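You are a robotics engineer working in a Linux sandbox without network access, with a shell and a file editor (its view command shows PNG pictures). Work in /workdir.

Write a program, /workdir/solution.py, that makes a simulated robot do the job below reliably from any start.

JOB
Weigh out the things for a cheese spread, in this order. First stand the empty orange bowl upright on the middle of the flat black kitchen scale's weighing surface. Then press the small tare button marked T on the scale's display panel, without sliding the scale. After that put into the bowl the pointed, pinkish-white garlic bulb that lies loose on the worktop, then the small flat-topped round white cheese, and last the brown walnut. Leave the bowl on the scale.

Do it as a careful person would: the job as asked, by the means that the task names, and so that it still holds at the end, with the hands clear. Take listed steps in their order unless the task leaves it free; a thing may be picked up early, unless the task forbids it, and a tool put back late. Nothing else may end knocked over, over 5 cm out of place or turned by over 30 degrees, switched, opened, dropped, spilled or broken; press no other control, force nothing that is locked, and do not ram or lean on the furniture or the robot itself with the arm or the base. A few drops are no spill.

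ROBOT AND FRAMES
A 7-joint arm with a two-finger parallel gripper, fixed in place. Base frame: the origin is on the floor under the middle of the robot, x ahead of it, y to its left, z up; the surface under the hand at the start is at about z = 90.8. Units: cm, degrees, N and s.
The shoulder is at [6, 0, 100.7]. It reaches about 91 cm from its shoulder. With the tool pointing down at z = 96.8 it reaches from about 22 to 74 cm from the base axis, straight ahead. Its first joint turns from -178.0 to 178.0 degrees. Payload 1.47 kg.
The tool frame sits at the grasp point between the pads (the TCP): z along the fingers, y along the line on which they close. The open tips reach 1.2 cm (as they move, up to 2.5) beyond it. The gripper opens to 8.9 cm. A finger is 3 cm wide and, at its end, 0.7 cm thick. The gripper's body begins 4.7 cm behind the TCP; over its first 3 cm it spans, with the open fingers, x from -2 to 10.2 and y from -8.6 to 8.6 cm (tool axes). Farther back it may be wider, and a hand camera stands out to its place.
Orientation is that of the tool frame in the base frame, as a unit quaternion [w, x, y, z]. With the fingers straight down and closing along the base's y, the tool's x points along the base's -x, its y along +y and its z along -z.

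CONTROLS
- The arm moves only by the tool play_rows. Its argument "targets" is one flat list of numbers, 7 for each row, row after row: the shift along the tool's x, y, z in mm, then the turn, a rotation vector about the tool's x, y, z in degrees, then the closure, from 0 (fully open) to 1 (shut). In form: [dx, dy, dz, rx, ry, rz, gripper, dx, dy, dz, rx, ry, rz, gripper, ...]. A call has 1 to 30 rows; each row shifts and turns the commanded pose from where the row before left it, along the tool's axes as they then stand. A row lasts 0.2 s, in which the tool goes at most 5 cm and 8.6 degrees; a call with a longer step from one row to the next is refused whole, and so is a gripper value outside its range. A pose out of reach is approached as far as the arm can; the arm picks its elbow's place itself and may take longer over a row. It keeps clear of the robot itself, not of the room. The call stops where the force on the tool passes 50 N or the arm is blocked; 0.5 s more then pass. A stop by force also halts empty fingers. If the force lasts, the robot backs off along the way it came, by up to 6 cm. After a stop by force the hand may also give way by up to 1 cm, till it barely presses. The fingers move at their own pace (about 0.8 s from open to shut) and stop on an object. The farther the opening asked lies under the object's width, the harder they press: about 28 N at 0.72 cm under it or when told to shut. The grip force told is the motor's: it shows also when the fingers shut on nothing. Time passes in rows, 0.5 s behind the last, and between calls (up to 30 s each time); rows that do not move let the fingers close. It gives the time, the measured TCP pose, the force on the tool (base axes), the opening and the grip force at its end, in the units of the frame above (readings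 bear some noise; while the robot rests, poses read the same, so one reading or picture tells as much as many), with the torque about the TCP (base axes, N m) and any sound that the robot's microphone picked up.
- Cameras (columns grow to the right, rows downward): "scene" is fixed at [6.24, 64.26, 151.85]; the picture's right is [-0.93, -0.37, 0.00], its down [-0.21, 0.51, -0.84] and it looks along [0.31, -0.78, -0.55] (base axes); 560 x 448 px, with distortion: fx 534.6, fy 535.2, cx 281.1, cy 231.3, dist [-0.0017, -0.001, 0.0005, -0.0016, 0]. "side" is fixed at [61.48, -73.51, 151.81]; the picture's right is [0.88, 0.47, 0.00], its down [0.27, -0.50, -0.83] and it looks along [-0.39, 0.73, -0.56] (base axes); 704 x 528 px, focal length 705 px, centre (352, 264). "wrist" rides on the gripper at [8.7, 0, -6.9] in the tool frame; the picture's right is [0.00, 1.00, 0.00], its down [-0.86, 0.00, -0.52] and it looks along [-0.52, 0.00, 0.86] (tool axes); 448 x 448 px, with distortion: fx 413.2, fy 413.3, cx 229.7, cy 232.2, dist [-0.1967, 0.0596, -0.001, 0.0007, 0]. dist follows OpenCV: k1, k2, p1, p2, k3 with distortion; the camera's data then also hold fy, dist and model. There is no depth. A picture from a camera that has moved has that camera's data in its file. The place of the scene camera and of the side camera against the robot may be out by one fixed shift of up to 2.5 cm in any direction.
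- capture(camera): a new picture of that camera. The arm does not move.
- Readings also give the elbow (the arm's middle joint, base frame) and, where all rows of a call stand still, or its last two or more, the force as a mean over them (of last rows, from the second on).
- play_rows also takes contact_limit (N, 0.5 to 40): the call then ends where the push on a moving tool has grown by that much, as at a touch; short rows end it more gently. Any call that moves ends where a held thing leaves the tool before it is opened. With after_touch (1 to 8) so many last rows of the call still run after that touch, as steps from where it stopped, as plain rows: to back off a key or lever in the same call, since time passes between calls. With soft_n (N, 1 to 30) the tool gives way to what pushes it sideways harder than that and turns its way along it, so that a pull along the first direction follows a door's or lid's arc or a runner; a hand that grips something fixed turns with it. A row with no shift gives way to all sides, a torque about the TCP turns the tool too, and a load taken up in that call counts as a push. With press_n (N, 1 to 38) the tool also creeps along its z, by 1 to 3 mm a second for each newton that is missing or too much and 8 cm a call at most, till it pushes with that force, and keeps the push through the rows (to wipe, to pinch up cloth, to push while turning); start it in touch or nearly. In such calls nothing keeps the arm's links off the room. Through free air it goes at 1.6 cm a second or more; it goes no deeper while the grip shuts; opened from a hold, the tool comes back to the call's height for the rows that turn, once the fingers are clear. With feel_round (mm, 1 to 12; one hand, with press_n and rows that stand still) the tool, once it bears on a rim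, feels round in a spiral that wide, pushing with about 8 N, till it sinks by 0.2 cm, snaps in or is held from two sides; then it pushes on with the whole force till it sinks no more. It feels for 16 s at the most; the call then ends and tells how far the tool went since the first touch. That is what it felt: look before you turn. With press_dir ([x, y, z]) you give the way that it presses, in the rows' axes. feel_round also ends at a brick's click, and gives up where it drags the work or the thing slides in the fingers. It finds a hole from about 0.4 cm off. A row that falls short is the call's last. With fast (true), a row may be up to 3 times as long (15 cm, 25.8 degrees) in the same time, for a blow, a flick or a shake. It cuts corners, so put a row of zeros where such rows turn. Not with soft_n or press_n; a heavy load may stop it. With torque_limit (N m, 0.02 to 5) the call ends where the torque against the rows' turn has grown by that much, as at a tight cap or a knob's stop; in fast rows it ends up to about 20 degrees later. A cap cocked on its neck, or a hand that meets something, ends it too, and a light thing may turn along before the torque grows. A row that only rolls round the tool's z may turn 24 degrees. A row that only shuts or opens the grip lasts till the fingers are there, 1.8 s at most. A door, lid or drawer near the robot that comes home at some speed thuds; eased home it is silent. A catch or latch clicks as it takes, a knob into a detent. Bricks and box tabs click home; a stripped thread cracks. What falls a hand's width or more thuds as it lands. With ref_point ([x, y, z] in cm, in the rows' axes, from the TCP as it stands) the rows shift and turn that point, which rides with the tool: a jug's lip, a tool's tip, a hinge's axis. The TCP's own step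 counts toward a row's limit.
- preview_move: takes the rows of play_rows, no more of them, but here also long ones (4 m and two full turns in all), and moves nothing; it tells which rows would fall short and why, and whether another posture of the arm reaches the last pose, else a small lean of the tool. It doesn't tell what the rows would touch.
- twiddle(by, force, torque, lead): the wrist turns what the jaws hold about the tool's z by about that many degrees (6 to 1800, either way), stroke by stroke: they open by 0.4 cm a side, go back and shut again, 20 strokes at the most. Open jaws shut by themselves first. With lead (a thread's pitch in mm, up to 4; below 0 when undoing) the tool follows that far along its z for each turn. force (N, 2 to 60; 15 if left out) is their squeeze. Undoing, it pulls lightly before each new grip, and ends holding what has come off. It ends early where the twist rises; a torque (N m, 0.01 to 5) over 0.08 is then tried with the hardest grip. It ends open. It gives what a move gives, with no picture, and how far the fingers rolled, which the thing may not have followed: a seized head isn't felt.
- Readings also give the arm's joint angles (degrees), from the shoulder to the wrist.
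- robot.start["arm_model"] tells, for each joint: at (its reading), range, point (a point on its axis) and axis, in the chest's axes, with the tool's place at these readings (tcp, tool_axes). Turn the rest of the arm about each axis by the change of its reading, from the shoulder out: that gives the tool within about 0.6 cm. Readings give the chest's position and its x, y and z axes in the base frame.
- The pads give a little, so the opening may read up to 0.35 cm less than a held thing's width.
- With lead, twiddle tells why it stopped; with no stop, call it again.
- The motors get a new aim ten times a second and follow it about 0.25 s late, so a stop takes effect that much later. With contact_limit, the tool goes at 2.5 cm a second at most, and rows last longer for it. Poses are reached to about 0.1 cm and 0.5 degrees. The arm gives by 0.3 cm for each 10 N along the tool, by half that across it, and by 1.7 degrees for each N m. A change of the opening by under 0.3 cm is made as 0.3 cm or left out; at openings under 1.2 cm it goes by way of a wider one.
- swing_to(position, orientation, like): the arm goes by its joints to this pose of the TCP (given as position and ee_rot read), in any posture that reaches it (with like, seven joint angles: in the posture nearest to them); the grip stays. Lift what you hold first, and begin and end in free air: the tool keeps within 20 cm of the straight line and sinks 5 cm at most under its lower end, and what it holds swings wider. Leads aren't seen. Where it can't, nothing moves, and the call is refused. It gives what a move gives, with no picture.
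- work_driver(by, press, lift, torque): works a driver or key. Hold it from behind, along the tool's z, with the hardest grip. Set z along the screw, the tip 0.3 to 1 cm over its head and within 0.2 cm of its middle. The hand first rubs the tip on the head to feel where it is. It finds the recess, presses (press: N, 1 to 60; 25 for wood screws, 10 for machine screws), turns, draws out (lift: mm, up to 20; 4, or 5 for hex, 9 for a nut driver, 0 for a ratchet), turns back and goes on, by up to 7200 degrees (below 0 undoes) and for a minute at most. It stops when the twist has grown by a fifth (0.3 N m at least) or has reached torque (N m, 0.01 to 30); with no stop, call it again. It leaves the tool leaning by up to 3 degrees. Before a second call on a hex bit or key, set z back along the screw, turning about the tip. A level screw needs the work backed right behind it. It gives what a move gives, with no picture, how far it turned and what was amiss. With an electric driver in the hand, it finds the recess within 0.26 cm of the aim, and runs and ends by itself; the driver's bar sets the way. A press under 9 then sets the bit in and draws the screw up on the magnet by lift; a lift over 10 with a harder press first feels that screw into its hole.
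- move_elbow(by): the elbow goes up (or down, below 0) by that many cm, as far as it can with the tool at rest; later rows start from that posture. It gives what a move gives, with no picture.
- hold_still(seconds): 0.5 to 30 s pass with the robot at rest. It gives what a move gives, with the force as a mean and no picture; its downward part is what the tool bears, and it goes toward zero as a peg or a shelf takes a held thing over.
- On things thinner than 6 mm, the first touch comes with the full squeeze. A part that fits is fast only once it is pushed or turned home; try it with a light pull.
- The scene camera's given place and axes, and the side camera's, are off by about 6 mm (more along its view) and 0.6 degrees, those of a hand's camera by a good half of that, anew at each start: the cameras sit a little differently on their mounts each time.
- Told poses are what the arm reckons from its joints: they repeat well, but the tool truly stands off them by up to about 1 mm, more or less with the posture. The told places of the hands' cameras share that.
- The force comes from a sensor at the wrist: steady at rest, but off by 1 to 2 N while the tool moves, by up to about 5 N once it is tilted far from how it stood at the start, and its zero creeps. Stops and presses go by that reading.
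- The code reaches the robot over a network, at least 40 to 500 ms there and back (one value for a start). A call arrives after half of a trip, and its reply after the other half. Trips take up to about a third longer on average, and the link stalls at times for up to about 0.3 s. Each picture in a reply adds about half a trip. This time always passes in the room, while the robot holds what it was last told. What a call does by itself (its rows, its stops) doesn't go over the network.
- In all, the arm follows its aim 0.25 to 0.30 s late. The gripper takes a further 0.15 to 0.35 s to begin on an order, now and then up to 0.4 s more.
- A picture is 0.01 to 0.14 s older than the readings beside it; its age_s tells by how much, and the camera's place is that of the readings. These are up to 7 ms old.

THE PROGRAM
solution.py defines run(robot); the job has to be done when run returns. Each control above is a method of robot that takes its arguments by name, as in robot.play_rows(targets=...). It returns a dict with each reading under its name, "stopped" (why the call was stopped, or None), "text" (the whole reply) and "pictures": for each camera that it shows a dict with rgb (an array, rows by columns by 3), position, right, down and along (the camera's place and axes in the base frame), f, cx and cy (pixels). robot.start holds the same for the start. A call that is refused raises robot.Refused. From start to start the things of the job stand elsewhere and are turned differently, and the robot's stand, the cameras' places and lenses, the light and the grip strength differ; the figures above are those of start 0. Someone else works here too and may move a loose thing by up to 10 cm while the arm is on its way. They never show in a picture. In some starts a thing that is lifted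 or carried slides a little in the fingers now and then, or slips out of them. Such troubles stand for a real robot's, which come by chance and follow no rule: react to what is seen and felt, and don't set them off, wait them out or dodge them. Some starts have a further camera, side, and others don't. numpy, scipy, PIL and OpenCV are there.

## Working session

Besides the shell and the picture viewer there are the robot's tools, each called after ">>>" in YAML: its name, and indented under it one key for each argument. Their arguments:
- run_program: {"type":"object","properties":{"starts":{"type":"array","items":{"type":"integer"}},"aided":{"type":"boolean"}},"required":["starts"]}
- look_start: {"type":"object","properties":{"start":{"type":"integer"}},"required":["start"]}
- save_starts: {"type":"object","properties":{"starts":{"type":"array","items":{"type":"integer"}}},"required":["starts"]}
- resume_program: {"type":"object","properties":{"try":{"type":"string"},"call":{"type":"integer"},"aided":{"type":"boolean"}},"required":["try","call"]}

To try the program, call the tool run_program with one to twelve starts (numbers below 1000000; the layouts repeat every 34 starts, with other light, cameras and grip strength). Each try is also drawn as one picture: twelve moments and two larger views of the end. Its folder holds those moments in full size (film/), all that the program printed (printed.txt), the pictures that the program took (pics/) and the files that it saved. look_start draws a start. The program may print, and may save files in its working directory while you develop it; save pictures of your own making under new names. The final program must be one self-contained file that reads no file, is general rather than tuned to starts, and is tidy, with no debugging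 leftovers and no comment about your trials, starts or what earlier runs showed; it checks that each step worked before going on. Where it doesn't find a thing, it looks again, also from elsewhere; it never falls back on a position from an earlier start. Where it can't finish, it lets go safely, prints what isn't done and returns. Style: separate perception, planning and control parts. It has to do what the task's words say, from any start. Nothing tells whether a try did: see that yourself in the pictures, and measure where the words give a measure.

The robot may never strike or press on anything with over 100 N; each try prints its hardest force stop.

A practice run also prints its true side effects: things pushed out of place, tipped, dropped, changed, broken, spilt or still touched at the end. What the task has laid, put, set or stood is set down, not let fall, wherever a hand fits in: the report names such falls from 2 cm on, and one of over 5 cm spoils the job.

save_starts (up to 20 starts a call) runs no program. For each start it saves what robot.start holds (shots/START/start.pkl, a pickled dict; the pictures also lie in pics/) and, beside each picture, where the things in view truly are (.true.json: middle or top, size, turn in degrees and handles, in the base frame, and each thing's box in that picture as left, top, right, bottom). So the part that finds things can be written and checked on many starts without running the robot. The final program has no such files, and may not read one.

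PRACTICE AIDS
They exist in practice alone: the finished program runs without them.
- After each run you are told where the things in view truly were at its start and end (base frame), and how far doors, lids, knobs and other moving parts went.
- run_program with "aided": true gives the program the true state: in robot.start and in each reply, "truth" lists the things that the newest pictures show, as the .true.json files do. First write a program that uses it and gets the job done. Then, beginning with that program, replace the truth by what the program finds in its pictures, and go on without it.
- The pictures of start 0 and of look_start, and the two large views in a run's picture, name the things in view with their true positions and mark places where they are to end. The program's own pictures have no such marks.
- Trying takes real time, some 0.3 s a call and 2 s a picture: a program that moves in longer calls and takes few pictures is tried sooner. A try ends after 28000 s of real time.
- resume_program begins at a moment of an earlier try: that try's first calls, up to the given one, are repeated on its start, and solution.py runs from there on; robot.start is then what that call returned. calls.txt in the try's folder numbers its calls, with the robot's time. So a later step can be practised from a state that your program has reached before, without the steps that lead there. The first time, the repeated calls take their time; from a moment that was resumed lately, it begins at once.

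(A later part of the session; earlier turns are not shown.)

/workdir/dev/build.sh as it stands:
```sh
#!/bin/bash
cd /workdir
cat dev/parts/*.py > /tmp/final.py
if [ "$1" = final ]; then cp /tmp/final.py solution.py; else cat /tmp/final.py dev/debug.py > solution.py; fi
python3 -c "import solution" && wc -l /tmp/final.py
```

```bash
cd /workdir && sed -n 295,334p dev/parts/c_perception2.py; sed -n 1,45p dev/parts/d_planning.py; cat dev/debug.py; cat dev/data.py; cat dev/show.py
```

```text
    for (row, z), other in product(enumerate(levels), neighbours):
        warp = from_level(other.camera, z) @ np.linalg.inv(from_level(view.camera, z))
        moved, seen = (cv2.warpPerspective(image, warp, grey.shape, flags=cv2.INTER_LINEAR | cv2.WARP_INVERSE_MAP,
                                           borderMode=cv2.BORDER_REPLICATE) for image in images[id(other)])
        other_mean, other_spread = mean_and_spread(moved)
        match = (window_mean(moved * grey) - mean * other_mean) / (spread * other_spread)
        match *= np.minimum(1, 2 * np.minimum(spread / other_spread, other_spread / spread))
        scores[row] += seen[edge] * np.maximum(match - 0.55, -0.25)
    best = scores.argmax(0)
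    rival = np.where(np.abs(np.arange(len(levels))[:, None] - best) > 5, scores, -9).max(0)
    rows, columns = np.nonzero(edge)
    rays = np.c_[columns, rows, np.ones(len(rows))] @ np.linalg.inv(STEREO_LENS).T @ view.camera.axes.T
    points = eye + rays * ((levels[best] - eye[2]) / rays[:, 2])[:, None]
    return points[(scores.max(0) > np.maximum(0.45, rival + 0.15)) & (points[:, 2] > worktop + 2.5)]


def standing_points(views, worktop):
    """Points on things that rise from the worktop, by stereo between views that look the same way."""
    images = {id(view): stereo_image(view) for view in views}
    clouds = []
    for view in views:
        others = sorted(views, key=lambda other: np.linalg.norm(other.camera.at - view.camera.at))
        clouds.append(sweep_levels(view, others[1:5], images, worktop))
    trees = [cKDTree(cloud) for cloud in clouds if len(cloud)]
    points = np.vstack(clouds)
    points = points[sum((tree.query(points, distance_upper_bound=0.9)[0] < 1).astype(int) for tree in trees) >= 2]
    cells = np.unique(np.round(points), axis=0)
    return cells[cKDTree(cells).query_ball_point(cells, 3.5, return_length=True) >= 16]


def fixed_points(scene):
    """The scene's standing points without those that belong to the things it knows by name."""
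    known = [(place, kind.radius + 3.0, kind.height + 3.0) for kind, place in scene.places.items()]
    known.append((scene.scale.place([0.0, -1.8, 0.0]), 15.5, SCALE_HEIGHT + 2.5))
    if scene.bowl is not None:
        known.append((scene.bowl, BOWL_STRIPE[0] + 3.5, BOWL_HEIGHT + 4.0))
    points = scene.standing
    for middle, radius, height in known:
        points = points[(level_distance(points, middle) > radius) | (points[:, 2] > scene.worktop + height)]
    return points


# =============================================================================
# Planning
# =============================================================================

# ---- Shapes -------------------------------------------------------------------

def solid(spacing, *sections):
    """Points that fill a body with rectangular sections (z, least x, most x, least y, most y)."""
    def steps(first, last, length):
        return np.linspace(first, last, 1 + int(np.ceil(abs(length) / spacing)))

    return np.array([(x, y, z) for first, last in zip(sections, sections[1:])
                     for z, x0, x1, y0, y1 in steps(first, last, last[0] - first[0])
                     for x, y in product(steps(x0, x1, x1 - x0), steps(y0, y1, y1 - y0))])


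def revolved(profile):
    """Points on the surface of revolution through these (radius, height) pairs."""
    return np.vstack([circle(height * UP, radius) for radius, height in profile])


HAND_BODY = np.vstack([
    solid(1.6, (-4.7, -2.0, 2.0, -4.0, 4.0), (-8.5, -3.0, 3.0, -5.5, 5.5), (-15.0, -3.8, 3.8, -5.0, 5.0)),
    solid(1.6, (-5.3, 8.0, 10.2, -2.2, 2.2), (-9.0, 5.5, 11.4, -2.4, 2.4), (-14.0, 3.0, 6.0, -2.0, 2.0)),
    solid(1.6, (-7.5, -6.0, -3.0, -2.5, 2.5), (-10.0, -7.3, -3.0, -3.0, 3.0), (-13.0, -6.0, -3.0, -2.5, 2.5)),
    solid(2.2, (-15.0, -4.3, 4.3, -4.3, 4.3), (-29.0, -4.3, 4.3, -4.3, 4.3))])
BOWL_OUTSIDE = revolved([(1.0, 0.0), (2.8, 0.0), (4.0, 1.0), (5.0, 2.2), (5.8, 3.7), (6.4, 5.3), (6.85, BOWL_HEIGHT)])


def hand_points(opening):
    """Points that fill the hand, in the tool frame."""
    half, tip = opening / 2, fingertip_depth(opening)
    finger = np.vstack([
        solid(0.75, (tip, -1.5, 1.5, half, half + 0.7), (tip - 2.0, -1.5, 1.5, half, half + 0.9),
              (tip - 3.7, -1.5, 1.5, half, half + 1.4)),
        solid(1.4, (tip - 3.7, -1.5, 1.5, half, half + 1.6), (-6.0, -2.0, 2.0, half, half + 4.2),
              (-8.5, -2.0, 2.0, 4.0, 5.5))])
    return np.vstack([finger, finger * [1, -1, 1], HAND_BODY])


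def thing_points(kind):
    """Points on a small thing as it lies, against its middle."""
    angles = np.radians(np.linspace(-89, 89, 13))


# ---------------- development tracing (not part of the final program)
import pickle as _pickle, time as _time
np.set_printoptions(precision=2, suppress=True, linewidth=200)
import builtins as _b
_F = []


def _p(*a):
    _F.append(' '.join(str(x) for x in a))


def print(*a):
    import sys, traceback
    if sys.exc_info()[0] and sys.exc_info()[0] is not Trouble: _b.print(traceback.format_exc()[-700:])
    _p('!!', *a); _b.print(*a)


_LOG = []
_TRUTH = {}
_JAR = []
_STD = ('t', 'position', 'ee_rot', 'force', 'wrist_torque', 'width', 'grasp_force', 'joint angles', 'elbow', 'chest position', 'chest axes', "joints allow a turn about the tool's z of")


def _swivel(r):
    w, x, y, z = r["ee_rot"]
    a = wrist_of(Pose(np.array(r["position"], float), Rotation.from_quat([x, y, z, w]).as_matrix())) - SHOULDER
    a /= np.linalg.norm(a); s = np.cross(UP, a); s /= np.linalg.norm(s); e = np.array(r['elbow']) - SHOULDER
    return round(np.degrees(np.arctan2(e @ s, e @ np.cross(a, s))))


class _Spy:
    def __init__(self, robot):
        self._r = robot; self.start = robot.start; self.Refused = robot.Refused; self.n = 0

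    def __getattr__(self, name):
        def call(**k):
            self.n += 1
            try:
                r = getattr(self._r, name)(**k)
            except self._r.Refused as e:
                _p('      [%d] REFUSED' % self.n, name, str(e)[:200]); raise
            for t in r.get('truth') or []:
                if t['name'] == 'garlic' and (t['centre'][:2] in _JAR or (not _TRUTH.get('go') and t.get('tilt') != 16)):
                    _JAR.append(t['centre'][:2]); continue
                _TRUTH[t['name']] = t
            if name == 'preview_move':
                if 'every row is in reach' not in r['text']: _p('      [%d] preview:' % self.n, r['text'][:300].replace('\n', ' | '))
            elif name != 'capture':
                extra = [l[:150] for l in r['text'].split('\n') if l.split(':')[0] not in _STD and not l.startswith('mean force')]
                if name != 'swing_to' or extra:
                    _p('      [%d] %s n=%d %s t=%.1f p=%s F=%s w=%.2f(%.2f) gf=%.1f J3=%s %s' % (self.n, name[:4], len(k.get('targets', ())) // 7, k.get('contact_limit', ''), r['t'], r['position'], r['force'], r['width'], 8.9 * (1 - k['targets'][-1]) if 'targets' in k else 0, r['grasp_force'], _swivel(r), extra or ''))
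            return r
        return call


def _fmt(v):
    if isinstance(v, Pose): return 'Pose(%s roll %.0f lean %s)' % (v.at, *roll_and_lean(v))
    if isinstance(v, Grip): return 'Grip(%s w %.2f)' % (_fmt(v.pose), v.width)
    if isinstance(v, Kind): return v.name
    if isinstance(v, (View, Blob, Job, Scene, Terrain)): return type(v).__name__
    if isinstance(v, (tuple, list)): return '(' + ', '.join(_fmt(x) for x in v[:3]) + ')'
    if isinstance(v, np.ndarray) and v.size > 12: return 'array%s' % (v.shape,)
    if isinstance(v, float): return '%.2f' % v
    return '' if callable(v) else str(v)


def _trace(owner, name, enter=False):
    f = owner[name] if isinstance(owner, dict) else getattr(owner, name)
    def g(*a, **k):
        if enter: _p('>>', name, *[_fmt(x) for x in a[1:]])
        r = f(*a, **k)
        if not enter or r is not None: _p('   =', name, _fmt(r))
        return r
    if isinstance(owner, dict): owner[name] = g
    else: setattr(owner, name, g)


for _n in 'survey sweep stand_bowl press_tare add take let_go recover locate look_at_scale is_centred is_tared is_in_bowl'.split(): _trace(Job, _n, True)
for _n in 'travel_to_first set_down sees_mark see_bowl'.split(): _trace(Job, _n)
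for _n in 'still_lies_at bowl_may_stand_at changed_area calibrate triangulate'.split(): _trace(globals(), _n)
_view = Job.view
_follow = Arm.follow


def _logged_follow(self, path, step):
    over = max(p.at[2] for p in path) - max(self.pose.at[2], path[-1].at[2])
    if over > 5: _p('   HIGH route %.0f' % over)
    return _follow(self, path, step)


Arm.follow = _logged_follow


def _logged_view(self):
    picture = self.arm.picture()
    _LOG.append(dict(picture=picture, reading={k: v for k, v in self.arm.reading.items() if k != 'pictures'}, mount=self.mount, held=self.held and self.held[1].points, truth=dict(_TRUTH), worktop=self.scene.worktop))
    if self.surveys and len(_LOG) > 21:
        _TRUTH['go'] = self.presses
        _p('      pic', len(_LOG) - 1, *['%s %s/%s' % (n[:6], _TRUTH[n]['centre'], _TRUTH[n].get('tilt')) for n in ('cereal bowl', 'garlic', 'goat cheese', 'walnut') if n in _TRUTH])
    return View(picture, self.arm.pose, self.arm.width, self.mount, self.held and self.held[1].points)


Job.view = _logged_view


def run(robot):
    job = Job(_Spy(robot))
    try:
        job.run()
    finally:
        s = job.scene
        print('END t', job.arm.reading['t'], 'worktop %.2f' % s.worktop, 'scale', s.scale and s.scale.at, 'bowl', s.bowl, 'cpu %.0f' % _time.process_time())
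        open('trace.txt', 'w').write('\n'.join(_F) + '\n')
        _pickle.dump(dict(log=_LOG, standing=s.standing), open('log.pkl', 'wb'))
import sys,glob,pickle,types; import numpy as np, cv2
from scipy.spatial.transform import Rotation as Rot
def load(parts='ab'):
    src=''.join(open(f).read() for f in sorted(glob.glob('dev/parts/*.py')) if f.split('/')[-1][0] in parts)
    open('/tmp/sol_dev.py','w').write(src); sys.path.insert(0,'/tmp'); import sol_dev; return sol_dev
def views(S,f):
    log=pickle.load(open(f,'rb')); th={}; V=[]
    for r in log:
        for t in r['truth'] or []:
            if t['name']=='garlic' and t['tilt']!=16: continue
            th.setdefault(t['name'],t)
        w,x,y,z=r['ee_rot']
        if 'wrist' in r['pictures']: V.append(S.View(r['pictures']['wrist'],S.Pose(np.array(r['position']),Rot.from_quat([x,y,z,w]).as_matrix()),r['width']))
    return V,th,th['cereal bowl']['foot_top_z'][0]
LOGS=sorted(glob.glob('runs/00[78]_*/log.pkl'))
def mont(ims,n,out='dev/m1.png',W=1750):
    ims=list(ims)
    while len(ims)%n: ims.append(ims[0]*0)
    m=np.vstack([np.hstack(ims[i:i+n]) for i in range(0,len(ims),n)]); f=min(1,W/m.shape[1])
    cv2.imwrite(out,cv2.resize(m,None,fx=f,fy=f,interpolation=cv2.INTER_AREA)[...,::-1])
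def newviews(S,run):
    d=pickle.load(open(f'runs/{run}/log.pkl','rb')); V=[]
    for e in d['log']:
        r=e['reading']; w,x,y,z=r['ee_rot']
        v=S.View(e['picture'],S.Pose(np.array(r['position']),Rot.from_quat([x,y,z,w]).as_matrix()),r['width'],d['log'][-1]['mount'],e['held']); v.truth=e['truth']; V.append(v)
    return V,d['log'][-1]['worktop'],d['standing']
import sys; sys.path.insert(0,'dev')
from data import *
ims=[]
for a in sys.argv[1:]:
    if '_' in a: run=a; log=pickle.load(open(f'runs/{a}/log.pkl','rb'))['log']; continue
    lo,hi=(a.split('-')*2)[:2]
    for i in range(int(lo),min(int(hi)+1,len(log))):
        im=log[i]['picture']['rgb'][...,:3].copy(); cv2.putText(im,f'{run[4:]} {i}',(5,22),0,0.7,(255,255,0),2); ims.append(im)
mont(ims,min(len(ims),4 if len(ims)<=8 else 6),W=1500)
```

```bash
cd /workdir && ls runs | tail -20; cat runs/019_start34/printed.txt | tail -40; ls runs/019_start34 runs/019_start34/pics | head -80; head -60 runs/019_start34/calls.txt | tail -20
```

```text
016_start16
016_start17
016_start18
016_start20
016_start21
016_start22
016_start23
016_start24
016_start25
016_start26
016_start27
016_start28
017_start21
018_start21
019_start29
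019_start30
019_start32
019_start34
019_start35
019_start67
Trying to stand the bowl on the middle of the scale: a move did not reach its end (injected drop).
Trying to stand the bowl on the middle of the scale: the bowl was not found standing upright.
Trying to stand the bowl on the middle of the scale: the bowl was not found standing upright.
Trying to stand the bowl on the middle of the scale: the bowl was not found standing upright.
Trying to stand the bowl on the middle of the scale: the bowl was not found standing upright.
Trying to stand the bowl on the middle of the scale: the bowl was not found standing upright.
Not done: stand the bowl on the middle of the scale; press the tare button; put the garlic into the bowl; put the cheese into the bowl; put the walnut into the bowl; leave the bowl on the scale.
END t 739.5 worktop 90.90 scale [40.01 23.93 92.7 ] bowl [43.89 11.42 91.22] cpu 61
runs/019_start34:
calls.txt
film
film.png
log.pkl
pics
printed.txt
solution.py
trace.txt

runs/019_start34/pics:
000_scene.json
000_scene.png
000_side.json
000_side.png
000_wrist.json
000_wrist.png
002_wrist.json
002_wrist.png
005_wrist.json
005_wrist.png
007_wrist.json
007_wrist.png
009_wrist.json
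009_wrist.png
012_wrist.json
012_wrist.png
014_wrist.json
014_wrist.png
017_wrist.json
017_wrist.png
019_wrist.json
019_wrist.png
021_wrist.json
021_wrist.png
023_wrist.json
023_wrist.png
026_wrist.json
026_wrist.png
028_wrist.json
028_wrist.png
030_wrist.json
030_wrist.png
032_wrist.json
032_wrist.png
035_wrist.json
035_wrist.png
037_wrist.json
037_wrist.png
039_wrist.json
039_wrist.png
042_wrist.json
042_wrist.png
044_wrist.json
044_wrist.png
046_wrist.json
046_wrist.png
049_wrist.json
049_wrist.png
057_wrist.json
057_wrist.png
060_wrist.json
060_wrist.png
064_wrist.json
064_wrist.png
067_wrist.json
067_wrist.png
071_wrist.json
071_wrist.png
077_wrist.json
077_wrist.png
079_wrist.json
079_wrist.png
097_wrist.json
097_wrist.png
101_wrist.json
101_wrist.png
104_wrist.json
104_wrist.png
108_wrist.json
41 40.5 s swing_to
42 40.6 s capture
43 51.0 s preview_move
44 53.4 s play_rows
45 55.4 s swing_to
46 55.7 s preview_move
47 57.3 s play_rows
48 57.4 s capture
49 57.7 s preview_move
50 60.5 s play_rows
51 60.6 s capture
52 60.9 s preview_move
53 66.0 s play_rows
54 66.1 s capture
55 66.4 s preview_move
56 69.2 s play_rows
57 69.3 s capture
58 73.9 s preview_move
59 76.3 s play_rows
60 76.4 s capture
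```

```bash
cd /workdir && dev/build.sh final && cp solution.py dev/final_v1.py && python3 dev/show.py 019_start34 27-32 019_start67 28-33 && grep -n "INJECTED" -A14 runs/019_start34/trace.txt | cut -c1-220
```

```text
1482 /tmp/final.py
32:INJECTED drop of bowl [ 41.16  18.02 100.11]
33-!! Trying to stand the bowl on the middle of the scale: a move did not reach its end (injected drop).
34->> recover
35->> let_go
36-      [76] play n=2  t=100.4 p=[41.16, 18.02, 100.11] F=[-0.3, -0.3, 0.3] w=4.20(4.20) gf=0.0 J3=9 
37-      [77] play n=7  t=102.5 p=[39.43, 20.53, 105.85] F=[-0.3, -0.1, 0.1] w=4.20(4.20) gf=0.1 J3=11 
38->> is_centred 0.70
39->> look_at_scale
40-      [79] play n=6  t=104.8 p=[31.02, 19.06, 117.45] F=[0.3, 0.2, 0.9] w=4.20(4.20) gf=0.0 J3=10 
41-      [80] play n=2  t=106.8 p=[31.04, 19.06, 117.46] F=[0.3, 0.3, 0.8] w=8.84(8.90) gf=0.1 J3=9 
42-      pic 28 cereal [44.0, 12.0, 95.1]/20 garlic [34.2, -36.4, 93.1]/16 goat c [38.9, -27.1, 92.3]/0 walnut [40.6, -15.7, 92.0]/46
43-   = see_bowl None
44-   = look_at_scale (View, None)
45-   = is_centred False
46->> stand_bowl
```

>>> run_program:
  starts: [102,103,104,105,106,107,108,109,110,111,112,113]

```text
start 102: the program ran to its end; ended at 382 s after 261 calls; force stops 0; side effects: none; picture: runs/020_start102/film.png
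truly, at the start (base frame, cm): cereal bowl middle [52.2, -6.1, 94.3], turned -92.0 degrees; kitchen scale pan top [40.1, 23.9, 92.6], turned -90.0 degrees; kitchen scale tare button middle [29.7, 18.3, 92.7], slid to -0.0 (shut 0.0, open 0.2); garlic middle [34.2, -36.4, 93.1], turned -135.0 degrees; goat cheese middle [38.9, -27.1, 92.3], turned 127.0 degrees; walnut middle [40.6, -15.7, 92.0], turned -99.0 degrees; herb tin middle [51.2, -24.0, 93.1], turned 0.0 degrees
truly, at the end (base frame, cm): cereal bowl middle [40.3, 23.8, 96.1], turned -63.0 degrees; kitchen scale pan top [40.1, 23.9, 92.6], turned -90.0 degrees; kitchen scale tare button middle [29.7, 18.3, 92.7], slid to -0.0 (shut 0.0, open 0.2); garlic middle [42.0, 24.3, 96.5], turned -117.0 degrees; goat cheese middle [39.2, 22.6, 97.2], turned 168.0 degrees; walnut middle [39.9, 27.2, 97.0], turned 138.0 degrees; kitchen scale middle [38.3, 23.9, 91.7], turned -90.0 degrees
truly, parts that move: kitchen scale tare button slides from 0 (shut) to 2 (open) mm: -0 at the start, -0 to 0.9 on the way, -0 at the end
Trying to stand the bowl on the middle of the scale: the bowl does not seem to be where it was.
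Trying to put the cheese into the bowl: a move did not reach its end (stopped in row 14: the held thing left the tool; the commanded pose is now the measured one).
Done: the bowl stands on the tared scale with the garlic, the cheese and the walnut in it.

start 103: the program ran to its end; ended at 315 s after 209 calls; force stops 0; side effects: none; picture: runs/020_start103/film.png
truly, at the start (base frame, cm): cereal bowl middle [45.1, 16.6, 94.5], turned -171.0 degrees; kitchen scale pan top [28.5, 42.5, 92.8], turned -50.0 degrees; kitchen scale tare button middle [24.1, 31.6, 92.9], slid to -0.0 (shut 0.0, open 0.2); garlic middle [69.9, 3.0, 93.3], turned -128.0 degrees; goat cheese middle [53.8, -8.0, 92.5], turned 7.0 degrees; walnut middle [53.0, 6.4, 92.2], turned 21.0 degrees
truly, at the end (base frame, cm): cereal bowl middle [28.3, 42.6, 96.3], turned -141.0 degrees; kitchen scale pan top [28.5, 42.5, 92.8], turned -50.0 degrees; kitchen scale tare button middle [24.1, 31.6, 92.9], slid to -0.0 (shut 0.0, open 0.2); garlic middle [29.2, 44.2, 96.7], turned 2.0 degrees; goat cheese middle [27.9, 41.0, 97.3], turned 65.0 degrees; walnut middle [30.3, 46.3, 98.7], turned 78.0 degrees; kitchen scale middle [27.2, 41.3, 91.9], turned -50.0 degrees; garlic jar lid middle [58.2, 49.4, 106.6], turned -140.0 degrees; garlic jar middle [58.2, 49.4, 98.0], turned -140.0 degrees; garlic middle [55.8, 51.9, 93.6], turned 66.0 degrees
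truly, parts that move: kitchen scale tare button slides from 0 (shut) to 2 (open) mm: -0 at the start, -0 to 1.4 on the way, -0 at the end; cooker timer knob turns from 0 (shut) to 300 (open) degrees: 0 at the start, 0 to 0 on the way, 0 at the end
Done: the bowl stands on the tared scale with the garlic, the cheese and the walnut in it.

start 104: the program ran to its end; ended at 474 s after 268 calls; force stops 0; side effects: goat cheese was dropped, not set down; goat cheese was let fall 5 cm into its place; picture: runs/020_start104/film.png
truly, at the start (base frame, cm): cereal bowl middle [30.5, 26.6, 94.3], turned 148.0 degrees; kitchen scale pan top [23.3, 61.4, 92.6], turned -42.0 degrees; kitchen scale tare button middle [20.4, 50.0, 92.7], slid to -0.0 (shut 0.0, open 0.2); garlic middle [23.2, 38.2, 93.1], turned -40.0 degrees; goat cheese middle [52.2, 11.4, 92.3], turned -98.0 degrees; walnut middle [50.9, 25.4, 91.9], turned -37.0 degrees; kitchen scale middle [22.1, 60.0, 91.7], turned -42.0 degrees
truly, at the end (base frame, cm): cereal bowl middle [23.3, 61.8, 96.1], turned 159.0 degrees; kitchen scale pan top [23.3, 61.4, 92.6], turned -42.0 degrees; kitchen scale tare button middle [20.4, 50.0, 92.7], slid to -0.0 (shut 0.0, open 0.2); garlic middle [24.0, 63.6, 96.6], turned -36.0 degrees; goat cheese middle [22.3, 59.9, 97.1], turned -2.0 degrees; walnut middle [26.7, 60.8, 96.7], turned -45.0 degrees; kitchen scale middle [22.1, 60.0, 91.7], turned -42.0 degrees; wooden spoon middle [32.8, 79.4, 107.2], turned -132.0 degrees; garlic jar lid middle [52.1, 60.5, 106.4], turned -132.0 degrees; short spatula middle [39.8, 80.9, 104.4], turned -132.0 degrees; long spatula middle [38.9, 83.3, 106.5], turned -132.0 degrees; utensil pot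 middle [36.5, 80.6, 98.8], turned -132.0 degrees; garlic jar middle [52.1, 60.5, 97.8], turned -132.0 degrees; garlic middle [49.3, 62.6, 93.4], turned 75.0 degrees; garlic middle [56.4, 58.1, 93.1], turned -55.0 degrees; garlic middle [55.7, 62.4, 93.2], turned 8.0 degrees
truly, parts that move: kitchen scale tare button slides from 0 (shut) to 2 (open) mm: -0 at the start, -0 to 1.1 on the way, -0 at the end
Trying to put the cheese into the bowl: a move did not reach its end (stopped in row 7: the held thing left the tool; the commanded pose is now the measured one).
Trying to put the cheese into the bowl: a move did not reach its end (stopped in row 23: the held thing left the tool; the commanded pose is now the measured one).
Trying to put the walnut into the bowl: the bowl does not seem to be where it was.
Done: the bowl stands on the tared scale with the garlic, the cheese and the walnut in it.

start 105: the program ran to its end; ended at 315 s after 209 calls; force stops 0; side effects: none; picture: runs/020_start105/film.png
truly, at the start (base frame, cm): cereal bowl middle [26.4, 43.6, 95.4], turned 157.0 degrees; kitchen scale pan top [19.3, 66.1, 93.7], turned -46.0 degrees; kitchen scale tare button middle [15.6, 54.9, 93.8], slid to -0.0 (shut 0.0, open 0.2); garlic middle [38.5, 30.4, 94.2], turned -41.0 degrees; goat cheese middle [67.8, 8.1, 93.4], turned 61.0 degrees; walnut middle [58.2, 27.3, 93.0], turned 144.0 degrees; kitchen scale middle [18.0, 64.8, 92.8], turned -46.0 degrees
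truly, at the end (base frame, cm): cereal bowl middle [19.2, 66.1, 97.2], turned -160.0 degrees; kitchen scale pan top [19.3, 66.1, 93.7], turned -46.0 degrees; kitchen scale tare button middle [15.6, 54.9, 93.8], slid to -0.0 (shut 0.0, open 0.2); garlic middle [19.8, 67.7, 97.5], turned -54.0 degrees; goat cheese middle [18.6, 64.6, 98.2], turned 61.0 degrees; walnut middle [21.4, 69.8, 99.7], turned 37.0 degrees; kitchen scale middle [18.0, 64.8, 92.8], turned -46.0 degrees; wooden spoon middle [41.4, 84.0, 108.3], turned -137.0 degrees
truly, parts that move: kitchen scale tare button slides from 0 (shut) to 2 (open) mm: -0 at the start, -0 to 1.3 on the way, -0 at the end; cooker timer knob turns from 0 (shut) to 300 (open) degrees: 0 at the start, 0 to 0 on the way, 0 at the end; plate warmer knob turns from 0 (shut) to 160 (open) degrees: 0 at the start, 0 to 0 on the way, 0 at the end
Done: the bowl stands on the tared scale with the garlic, the cheese and the walnut in it.

start 106: the program ran to its end; ended at 294 s after 206 calls; force stops 0; side effects: none; picture: runs/020_start106/film.png
truly, at the start (base frame, cm): cereal bowl middle [39.4, 35.2, 94.7], turned 82.0 degrees; kitchen scale pan top [20.4, 47.0, 93.0], turned -41.0 degrees; kitchen scale tare button middle [17.8, 35.6, 93.1], slid to -0.0 (shut 0.0, open 0.2); garlic middle [60.5, -4.0, 93.5], turned 112.0 degrees; goat cheese middle [70.0, 7.6, 92.7], turned -117.0 degrees; walnut middle [40.4, 10.3, 92.4], turned -84.0 degrees
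truly, at the end (base frame, cm): cereal bowl middle [20.1, 47.0, 96.5], turned 97.0 degrees; kitchen scale pan top [20.4, 47.0, 93.0], turned -41.0 degrees; kitchen scale tare button middle [17.8, 35.6, 93.1], slid to -0.0 (shut 0.0, open 0.2); garlic middle [20.2, 48.4, 96.8], turned 123.0 degrees; goat cheese middle [19.3, 45.1, 97.9], turned -43.0 degrees; walnut middle [22.2, 50.5, 97.8], turned -162.0 degrees; kitchen scale middle [19.3, 45.7, 92.1], turned -41.0 degrees; garlic jar lid middle [47.1, 60.0, 106.8], turned -131.0 degrees; garlic jar middle [47.1, 60.0, 98.2], turned -131.0 degrees; garlic middle [44.3, 62.0, 93.8], turned 76.0 degrees
truly, parts that move: kitchen scale tare button slides from 0 (shut) to 2 (open) mm: -0 at the start, -0 to 1.4 on the way, -0 at the end; air fryer timer dial turns from 0 (shut) to 270 (open) degrees: 0 at the start, 0 to 0 on the way, 0 at the end; air fryer drawer slides from 0 (shut) to 210 (open) mm: 0 at the start, 0 to 0 on the way, 0 at the end; air fryer heat dial turns from 0 (shut) to 240 (open) degrees: 0 at the start, 0 to 0 on the way, 0 at the end
Done: the bowl stands on the tared scale with the garlic, the cheese and the walnut in it.

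start 107: the program ran to its end; ended at 371 s after 246 calls; force stops 0; side effects: none; picture: runs/020_start107/film.png
truly, at the start (base frame, cm): cereal bowl middle [49.6, 37.3, 93.7], turned -154.0 degrees; kitchen scale pan top [31.5, 45.6, 92.0], turned -48.0 degrees; kitchen scale tare button middle [27.5, 34.5, 92.1], slid to -0.0 (shut 0.0, open 0.2); garlic middle [55.0, 9.4, 92.5], turned 57.0 degrees; goat cheese middle [64.0, -4.5, 91.7], turned 66.0 degrees; walnut middle [65.5, 21.9, 91.4], turned -98.0 degrees; kitchen scale middle [30.2, 44.4, 91.1], turned -48.0 degrees; garlic jar lid middle [60.1, 54.5, 105.8], turned -138.0 degrees; herb tin middle [71.6, 17.0, 92.5], turned -138.0 degrees; garlic jar middle [60.1, 54.5, 97.2], turned -138.0 degrees
truly, at the end (base frame, cm): cereal bowl middle [31.4, 45.5, 95.5], turned -138.0 degrees; kitchen scale pan top [31.5, 45.6, 92.0], turned -48.0 degrees; kitchen scale tare button middle [27.5, 34.5, 92.1], slid to -0.0 (shut 0.0, open 0.2); garlic middle [32.0, 47.0, 95.9], turned 108.0 degrees; goat cheese middle [31.1, 43.8, 96.6], turned 170.0 degrees; walnut middle [35.0, 47.7, 97.3], turned -51.0 degrees; kitchen scale middle [30.2, 44.4, 91.1], turned -48.0 degrees; garlic jar lid middle [60.1, 54.5, 105.8], turned -138.0 degrees; wooden spoon middle [43.0, 75.4, 106.6], turned -139.0 degrees; garlic jar middle [60.1, 54.5, 97.2], turned -138.0 degrees; garlic middle [57.6, 56.9, 92.8], turned 69.0 degrees
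truly, parts that move: kitchen scale tare button slides from 0 (shut) to 2 (open) mm: -0 at the start, -0 to 0.9 on the way, -0 at the end
Trying to put the cheese into the bowl: a move did not reach its end (stopped in row 10: the held thing left the tool; the commanded pose is now the measured one).
Done: the bowl stands on the tared scale with the garlic, the cheese and the walnut in it.

start 108: the program ran to its end; ended at 359 s after 207 calls; force stops 0; side effects: none; picture: runs/020_start108/film.png
truly, at the start (base frame, cm): cereal bowl middle [37.3, 31.4, 94.5], turned -55.0 degrees; kitchen scale pan top [27.8, 49.5, 92.8], turned -50.0 degrees; kitchen scale tare button middle [23.3, 38.6, 92.9], slid to -0.0 (shut 0.0, open 0.2); garlic middle [48.5, 35.9, 93.3], turned 128.0 degrees; goat cheese middle [64.6, 7.0, 92.5], turned 130.0 degrees; walnut middle [43.3, 11.0, 92.1], turned -115.0 degrees
truly, at the end (base frame, cm): cereal bowl middle [27.7, 49.5, 96.3], turned -25.0 degrees; kitchen scale pan top [27.8, 49.5, 92.8], turned -50.0 degrees; kitchen scale tare button middle [23.3, 38.6, 92.9], slid to -0.0 (shut 0.0, open 0.2); garlic middle [28.0, 51.2, 96.6], turned 79.0 degrees; goat cheese middle [26.7, 48.2, 97.3], turned -155.0 degrees; walnut middle [28.4, 53.8, 98.3], turned -136.0 degrees; kitchen scale middle [26.4, 48.4, 91.9], turned -50.0 degrees; wooden spoon middle [43.8, 74.6, 107.4], turned -140.0 degrees; garlic jar lid middle [60.2, 53.1, 106.6], turned -140.0 degrees; garlic jar middle [60.2, 53.1, 98.0], turned -140.0 degrees
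truly, parts that move: kitchen scale tare button slides from 0 (shut) to 2 (open) mm: -0 at the start, -0 to 1.5 on the way, -0 at the end; cooker timer knob turns from 0 (shut) to 300 (open) degrees: 0 at the start, 0 to 0 on the way, 0 at the end
Done: the bowl stands on the tared scale with the garlic, the cheese and the walnut in it.

start 109: the program ran to its end; ended at 338 s after 207 calls; force stops 0; side effects: none; picture: runs/020_start109/film.png
truly, at the start (base frame, cm): cereal bowl middle [20.4, 47.1, 95.3], turned 84.0 degrees; kitchen scale pan top [10.8, 64.8, 93.6], turned -43.0 degrees; kitchen scale tare button middle [7.7, 53.4, 93.7], slid to -0.0 (shut 0.0, open 0.2); garlic middle [38.0, 23.7, 94.1], turned -161.0 degrees; goat cheese middle [67.9, 19.0, 93.3], turned 169.0 degrees; walnut middle [37.3, 49.9, 93.0], turned 76.0 degrees; herb tin middle [53.0, 39.5, 94.1], turned -133.0 degrees
truly, at the end (base frame, cm): cereal bowl middle [10.9, 64.7, 97.1], turned 83.0 degrees; kitchen scale pan top [10.8, 64.8, 93.6], turned -43.0 degrees; kitchen scale tare button middle [7.7, 53.4, 93.7], slid to -0.0 (shut 0.0, open 0.2); garlic middle [10.8, 66.2, 97.5], turned -104.0 degrees; goat cheese middle [11.4, 63.0, 98.3], turned -127.0 degrees; walnut middle [14.3, 66.7, 98.4], turned 55.0 degrees; kitchen scale middle [9.6, 63.5, 92.7], turned -43.0 degrees; wooden spoon middle [29.2, 86.5, 108.2], turned -134.0 degrees; garlic jar lid middle [48.0, 67.0, 107.4], turned -133.0 degrees; short spatula middle [36.2, 87.8, 105.4], turned -134.0 degrees
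truly, parts that move: kitchen scale tare button slides from 0 (shut) to 2 (open) mm: -0 at the start, -0 to 1.5 on the way, -0 at the end; cooker timer knob turns from 0 (shut) to 300 (open) degrees: 0 at the start, 0 to 0 on the way, 0 at the end
Done: the bowl stands on the tared scale with the garlic, the cheese and the walnut in it.

start 110: the program ran to its end; ended at 322 s after 232 calls; force stops 0; side effects: none; picture: runs/020_start110/film.png
truly, at the start (base frame, cm): cereal bowl middle [36.8, 24.8, 94.5], turned 20.0 degrees; kitchen scale pan top [29.3, 50.0, 92.8], turned -48.0 degrees; kitchen scale tare button middle [25.3, 39.0, 92.9], slid to -0.0 (shut 0.0, open 0.2); garlic middle [45.2, 13.2, 93.3], turned 71.0 degrees; goat cheese middle [67.1, -6.6, 92.5], turned -166.0 degrees; walnut middle [57.0, 4.6, 92.2], turned -13.0 degrees; kitchen scale middle [28.0, 48.8, 91.9], turned -48.0 degrees
truly, at the end (base frame, cm): cereal bowl middle [29.2, 50.1, 96.3], turned 49.0 degrees; kitchen scale pan top [29.3, 50.0, 92.8], turned -48.0 degrees; kitchen scale tare button middle [25.3, 39.0, 92.9], slid to -0.0 (shut 0.0, open 0.2); garlic middle [29.7, 51.6, 96.7], turned 113.0 degrees; goat cheese middle [28.2, 48.6, 97.5], turned -96.0 degrees; walnut middle [32.0, 53.3, 98.3], turned 59.0 degrees; kitchen scale middle [28.0, 48.8, 91.9], turned -48.0 degrees; garlic jar lid middle [59.5, 57.2, 106.6], turned -138.0 degrees; wooden spoon middle [42.3, 78.0, 107.4], turned -138.0 degrees; garlic jar middle [59.5, 57.2, 98.0], turned -138.0 degrees; garlic middle [57.0, 59.6, 93.6], turned 69.0 degrees
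truly, parts that move: kitchen scale tare button slides from 0 (shut) to 2 (open) mm: -0 at the start, -0 to 1.4 on the way, -0 at the end; air fryer timer dial turns from 0 (shut) to 270 (open) degrees: 0 at the start, 0 to 0 on the way, 0 at the end
Trying to put the cheese into the bowl: the cheese does not seem to be where it was.
Done: the bowl stands on the tared scale with the garlic, the cheese and the walnut in it.

start 111: the program ran to its end; ended at 384 s after 257 calls; force stops 0; side effects: none; picture: runs/020_start111/film.png
truly, at the start (base frame, cm): cereal bowl middle [32.6, 20.2, 93.5], turned 171.0 degrees; kitchen scale pan top [39.6, 40.8, 91.8], turned -84.0 degrees; kitchen scale tare button middle [29.9, 34.1, 91.9], slid to -0.0 (shut 0.0, open 0.2); garlic middle [50.1, 12.5, 92.3], turned -94.0 degrees; goat cheese middle [56.4, -25.3, 91.5], turned 177.0 degrees; walnut middle [41.4, 3.3, 91.2], turned 177.0 degrees; herb tin middle [55.7, -5.7, 92.3], turned 6.0 degrees; garlic jar lid middle [70.6, 9.5, 105.6], turned -174.0 degrees
truly, at the end (base frame, cm): cereal bowl middle [39.5, 41.1, 95.3], turned -143.0 degrees; kitchen scale pan top [39.6, 40.8, 91.8], turned -84.0 degrees; kitchen scale tare button middle [29.9, 34.1, 91.9], slid to -0.0 (shut 0.0, open 0.2); garlic middle [40.5, 42.4, 95.6], turned -87.0 degrees; goat cheese middle [38.0, 40.0, 96.5], turned -105.0 degrees; walnut middle [43.2, 40.9, 97.0], turned -156.0 degrees; kitchen scale middle [37.9, 40.5, 90.9], turned -84.0 degrees; wooden spoon middle [68.7, 36.5, 106.4], turned -174.0 degrees; cooker timer knob middle [19.3, 59.8, 83.6], turned to 0.0 degrees (shut 0.0, open 300.0); short spatula middle [74.9, 33.0, 103.6],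 turned -174.0 degrees
truly, parts that move: kitchen scale tare button slides from 0 (shut) to 2 (open) mm: -0 at the start, -0 to 1.5 on the way, -0 at the end; cooker timer knob turns from 0 (shut) to 300 (open) degrees: 0 at the start, 0 to 0 on the way, 0 at the end
Trying to stand the bowl on the middle of the scale: the bowl does not seem to be where it was.
Trying to put the cheese into the bowl: a move did not reach its end (stopped in row 3: the held thing left the tool; the commanded pose is now the measured one).
Done: the bowl stands on the tared scale with the garlic, the cheese and the walnut in it.

start 112: the program ran to its end; ended at 359 s after 205 calls; force stops 0; side effects: none; picture: runs/020_start112/film.png
truly, at the start (base frame, cm): cereal bowl middle [28.8, 29.3, 93.5], turned 2.0 degrees; kitchen scale pan top [25.5, 58.7, 91.8], turned -50.0 degrees; kitchen scale tare button middle [21.0, 47.8, 91.9], slid to -0.0 (shut 0.0, open 0.2); garlic middle [41.5, 10.6, 92.3], turned -135.0 degrees; goat cheese middle [54.7, 9.2, 91.5], turned -2.0 degrees; walnut middle [42.7, 34.5, 91.2], turned 59.0 degrees; garlic jar lid middle [52.9, 52.8, 105.6], turned -140.0 degrees; garlic jar middle [52.9, 52.8, 97.0], turned -140.0 degrees
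truly, at the end (base frame, cm): cereal bowl middle [25.3, 58.8, 95.3], turned 33.0 degrees; kitchen scale pan top [25.5, 58.7, 91.8], turned -50.0 degrees; kitchen scale tare button middle [21.0, 47.8, 91.9], slid to -0.0 (shut 0.0, open 0.2); garlic middle [25.6, 60.4, 95.6], turned -72.0 degrees; goat cheese middle [24.7, 56.9, 96.8], turned 49.0 degrees; walnut middle [28.9, 60.1, 96.5], turned 44.0 degrees; kitchen scale middle [24.1, 57.6, 90.9], turned -50.0 degrees; wooden spoon middle [36.6, 74.3, 106.4], turned -141.0 degrees; garlic jar lid middle [52.9, 52.8, 105.6], turned -140.0 degrees; short spatula middle [43.7, 74.8, 103.6], turned -141.0 degrees; long spatula middle [43.2, 77.2, 105.8], turned -140.0 degrees; utensil pot middle [40.4, 74.9, 98.0], turned -140.0 degrees; garlic jar middle [52.9, 52.8, 97.0], turned -140.0 degrees; garlic middle [50.5, 55.3, 92.6], turned 66.0 degrees; garlic middle [56.8, 49.8, 92.4], turned -64.0 degrees; garlic middle [56.7, 54.1, 92.5], turned 0.0 degrees
truly, parts that move: kitchen scale tare button slides from 0 (shut) to 2 (open) mm: -0 at the start, -0 to 1.3 on the way, -0 at the end; cooker timer knob turns from 0 (shut) to 300 (open) degrees: 0 at the start, 0 to 0 on the way, 0 at the end
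Done: the bowl stands on the tared scale with the garlic, the cheese and the walnut in it.

start 113: the program ran to its end; ended at 311 s after 210 calls; force stops 0; side effects: none; picture: runs/020_start113/film.png
truly, at the start (base frame, cm): cereal bowl middle [44.9, 29.4, 94.2], turned 8.0 degrees; kitchen scale pan top [26.5, 43.9, 92.5], turned -46.0 degrees; kitchen scale tare button middle [22.9, 32.7, 92.6], slid to -0.0 (shut 0.0, open 0.2); garlic middle [33.1, 20.6, 93.0], turned 120.0 degrees; goat cheese middle [37.9, 13.4, 92.2], turned -27.0 degrees; walnut middle [70.2, 8.1, 91.9], turned -46.0 degrees; kitchen scale middle [25.3, 42.7, 91.6], turned -46.0 degrees; garlic jar lid middle [53.3, 55.5, 106.3], turned -136.0 degrees
truly, at the end (base frame, cm): cereal bowl middle [26.4, 44.0, 96.0], turned 37.0 degrees; kitchen scale pan top [26.5, 43.9, 92.5], turned -46.0 degrees; kitchen scale tare button middle [22.9, 32.7, 92.6], slid to -0.0 (shut 0.0, open 0.2); garlic middle [27.4, 45.0, 96.4], turned 74.0 degrees; goat cheese middle [25.7, 42.2, 97.3], turned -9.0 degrees; walnut middle [30.1, 46.1, 98.2], turned 13.0 degrees; kitchen scale middle [25.3, 42.7, 91.6], turned -46.0 degrees; garlic jar lid middle [53.3, 55.5, 106.3], turned -136.0 degrees; garlic jar middle [53.3, 55.5, 97.7], turned -136.0 degrees; wooden spoon middle [35.3, 75.6, 107.2], turned -136.0 degrees; garlic middle [50.7, 57.8, 93.3], turned 71.0 degrees
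truly, parts that move: kitchen scale tare button slides from 0 (shut) to 2 (open) mm: -0 at the start, -0 to 1.1 on the way, -0 at the end
Done: the bowl stands on the tared scale with the garlic, the cheese and the walnut in it.
```

View /workdir/dev/m1.png

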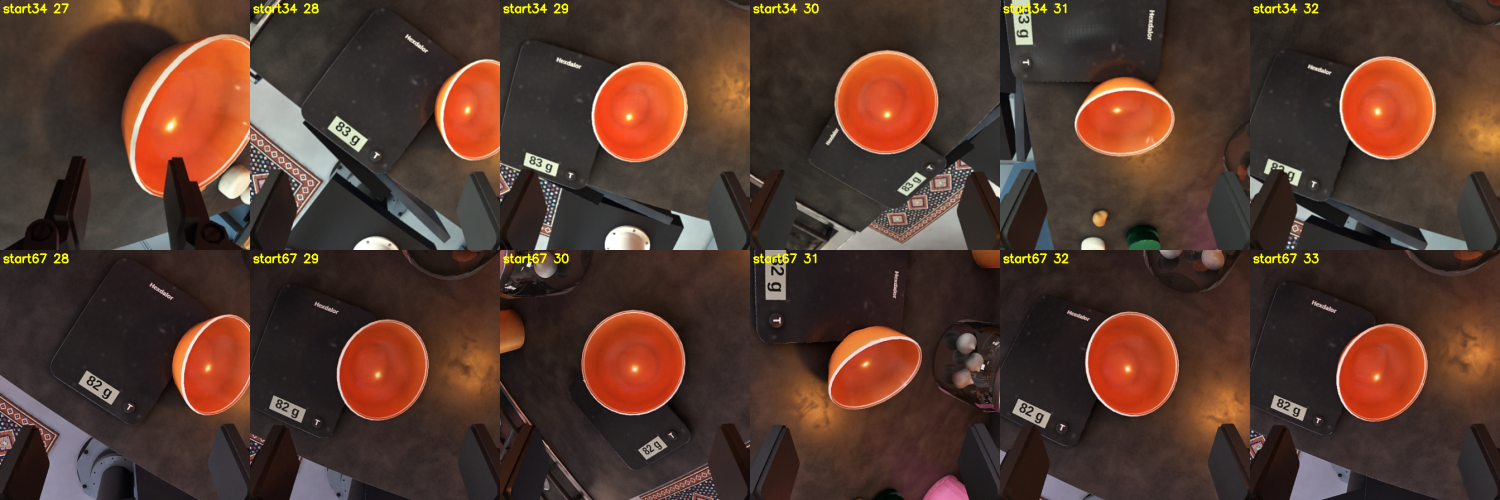

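```bash
cd /workdir && dev/build.sh && sed -n 125,235p runs/020_start104/calls.txt | tr '\n' ';' ; ls runs/020_start104/pics | grep png | tr '\n' ' '
```

```text
1482 /tmp/final.py
125 216.8 s play_rows;126 218.8 s play_rows;127 219.3 s preview_move;128 222.1 s play_rows;129 224.6 s play_rows;130 225.0 s capture;131 226.0 s preview_move;132 229.6 s play_rows;133 230.0 s capture;134 230.7 s preview_move;135 233.9 s play_rows;136 234.3 s capture;137 235.2 s preview_move;138 238.3 s play_rows;139 239.6 s move_elbow;140 240.0 s capture;141 241.9 s play_rows;142 243.7 s play_rows;143 244.1 s capture;144 247.5 s play_rows;145 249.4 s play_rows;146 250.8 s play_rows;147 252.5 s play_rows;148 254.4 s play_rows;149 256.2 s play_rows;150 258.0 s play_rows;151 259.8 s play_rows;152 261.7 s play_rows;153 263.4 s play_rows;154 265.0 s play_rows;155 268.3 s preview_move;156 270.6 s play_rows;157 272.4 s play_rows;158 274.3 s play_rows;159 276.1 s play_rows;160 278.0 s play_rows;161 278.6 s preview_move;162 281.7 s play_rows;163 283.5 s play_rows;164 283.9 s capture;165 284.9 s preview_move;166 287.8 s play_rows;167 288.2 s capture;168 288.9 s preview_move;169 292.1 s play_rows;170 292.5 s capture;171 293.4 s preview_move;172 297.7 s play_rows;173 299.0 s move_elbow;174 299.4 s capture;175 301.1 s play_rows;176 302.9 s play_rows;177 303.3 s capture;178 306.9 s play_rows;179 308.6 s play_rows;180 310.0 s play_rows;181 311.7 s play_rows;182 313.1 s play_rows;183 314.6 s play_rows;184 316.5 s play_rows;185 318.3 s play_rows;186 319.6 s play_rows;187 321.4 s play_rows;188 322.9 s play_rows;189 326.1 s preview_move;190 331.9 s play_rows;191 333.6 s play_rows;192 335.5 s play_rows;193 337.3 s play_rows;194 339.2 s play_rows;195 339.8 s preview_move;196 341.3 s play_rows;197 343.3 s play_rows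;198 343.7 s capture;199 344.7 s preview_move;200 347.6 s play_rows;201 348.1 s capture;202 348.8 s preview_move;203 351.9 s play_rows;204 352.3 s capture;205 353.2 s preview_move;206 355.0 s play_rows;207 356.2 s move_elbow;208 356.6 s capture;209 358.4 s play_rows;210 360.3 s play_rows;211 360.8 s capture;212 364.3 s play_rows;213 366.1 s play_rows;214 367.4 s play_rows;215 368.8 s play_rows;216 370.3 s play_rows;217 373.6 s preview_move;218 379.6 s play_rows;219 380.0 s capture;220 380.7 s preview_move;221 386.7 s play_rows;222 389.0 s play_rows;223 393.1 s play_rows;224 394.9 s play_rows;225 396.8 s play_rows;226 398.6 s play_rows;227 400.5 s play_rows;228 401.1 s preview_move;229 405.4 s play_rows;230 407.4 s play_rows;231 407.8 s capture;232 408.8 s preview_move;233 411.8 s play_rows;234 412.2 s capture;235 412.9 s preview_move;000_scene.png 000_side.png 000_wrist.png 002_wrist.png 005_wrist.png 007_wrist.png 009_wrist.png 012_wrist.png 014_wrist.png 017_wrist.png 019_wrist.png 021_wrist.png 024_wrist.png 026_wrist.png 028_wrist.png 031_wrist.png 034_wrist.png 036_wrist.png 039_wrist.png 041_wrist.png 043_wrist.png 046_wrist.png 048_wrist.png 050_wrist.png 058_wrist.png 061_wrist.png 066_wrist.png 069_wrist.png 073_wrist.png 079_wrist.png 082_wrist.png 095_wrist.png 107_wrist.png 119_wrist.png 122_wrist.png 126_wrist.png 131_wrist.png 134_wrist.png 146_wrist.png 158_wrist.png 161_wrist.png 164_wrist.png 169_wrist.png 172_wrist.png 196_wrist.png 199_wrist.png 202_wrist.png 207_wrist.png 210_wrist.png 233_wrist.png 236_wrist.png 240_wrist.png 244_wrist.png 247_wrist.png 256_wrist.png 269_wrist.png 272_wrist.png 276_wrist.png 280_wrist.png 283_wrist.png 294_wrist.png 306_wrist.png 309_wrist.png 
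```

>>> run_program:
  starts: [104]
  aided: true

```text
start 104: the program ran to its end; ended at 364 s after 205 calls; force stops 0; side effects: none; picture: runs/021_start104/film.png
truly, at the start (base frame, cm): cereal bowl middle [30.5, 26.6, 94.3], turned 148.0 degrees; kitchen scale pan top [23.3, 61.4, 92.6], turned -42.0 degrees; kitchen scale tare button middle [20.4, 50.0, 92.7], slid to -0.0 (shut 0.0, open 0.2); garlic middle [23.2, 38.2, 93.1], turned -40.0 degrees; goat cheese middle [52.2, 11.4, 92.3], turned -98.0 degrees; walnut middle [50.9, 25.4, 91.9], turned -37.0 degrees; kitchen scale middle [22.1, 60.0, 91.7], turned -42.0 degrees
truly, at the end (base frame, cm): cereal bowl middle [23.1, 61.4, 96.1], turned 163.0 degrees; kitchen scale pan top [23.3, 61.4, 92.6], turned -42.0 degrees; kitchen scale tare button middle [20.4, 50.0, 92.7], slid to -0.0 (shut 0.0, open 0.2); garlic middle [23.7, 63.0, 96.4], turned -54.0 degrees; goat cheese middle [22.5, 59.9, 97.1], turned -37.0 degrees; walnut middle [26.2, 64.0, 98.2], turned 51.0 degrees; kitchen scale middle [22.1, 60.0, 91.7], turned -42.0 degrees; wooden spoon middle [32.8, 79.4, 107.2], turned -132.0 degrees; garlic jar lid middle [52.1, 60.5, 106.4], turned -132.0 degrees; short spatula middle [39.8, 80.9, 104.4], turned -132.0 degrees; long spatula middle [38.9, 83.3, 106.5], turned -132.0 degrees; utensil pot middle [36.5, 80.6, 98.8], turned -132.0 degrees; garlic jar middle [52.1, 60.5, 97.8], turned -132.0 degrees; garlic middle [49.3, 62.6, 93.4], turned 75.0 degrees; garlic middle [56.4, 58.1, 93.1], turned -55.0 degrees; garlic middle [55.7, 62.4, 93.2], turned 8.0 degrees
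truly, parts that move: kitchen scale tare button slides from 0 (shut) to 2 (open) mm: -0 at the start, -0 to 1.1 on the way, -0 at the end
Done: the bowl stands on the tared scale with the garlic, the cheese and the walnut in it.
END t 362.7 worktop 90.71 scale [23.16 61.36 92.51] bowl [22.88 61.41 92.51] cpu 30
```

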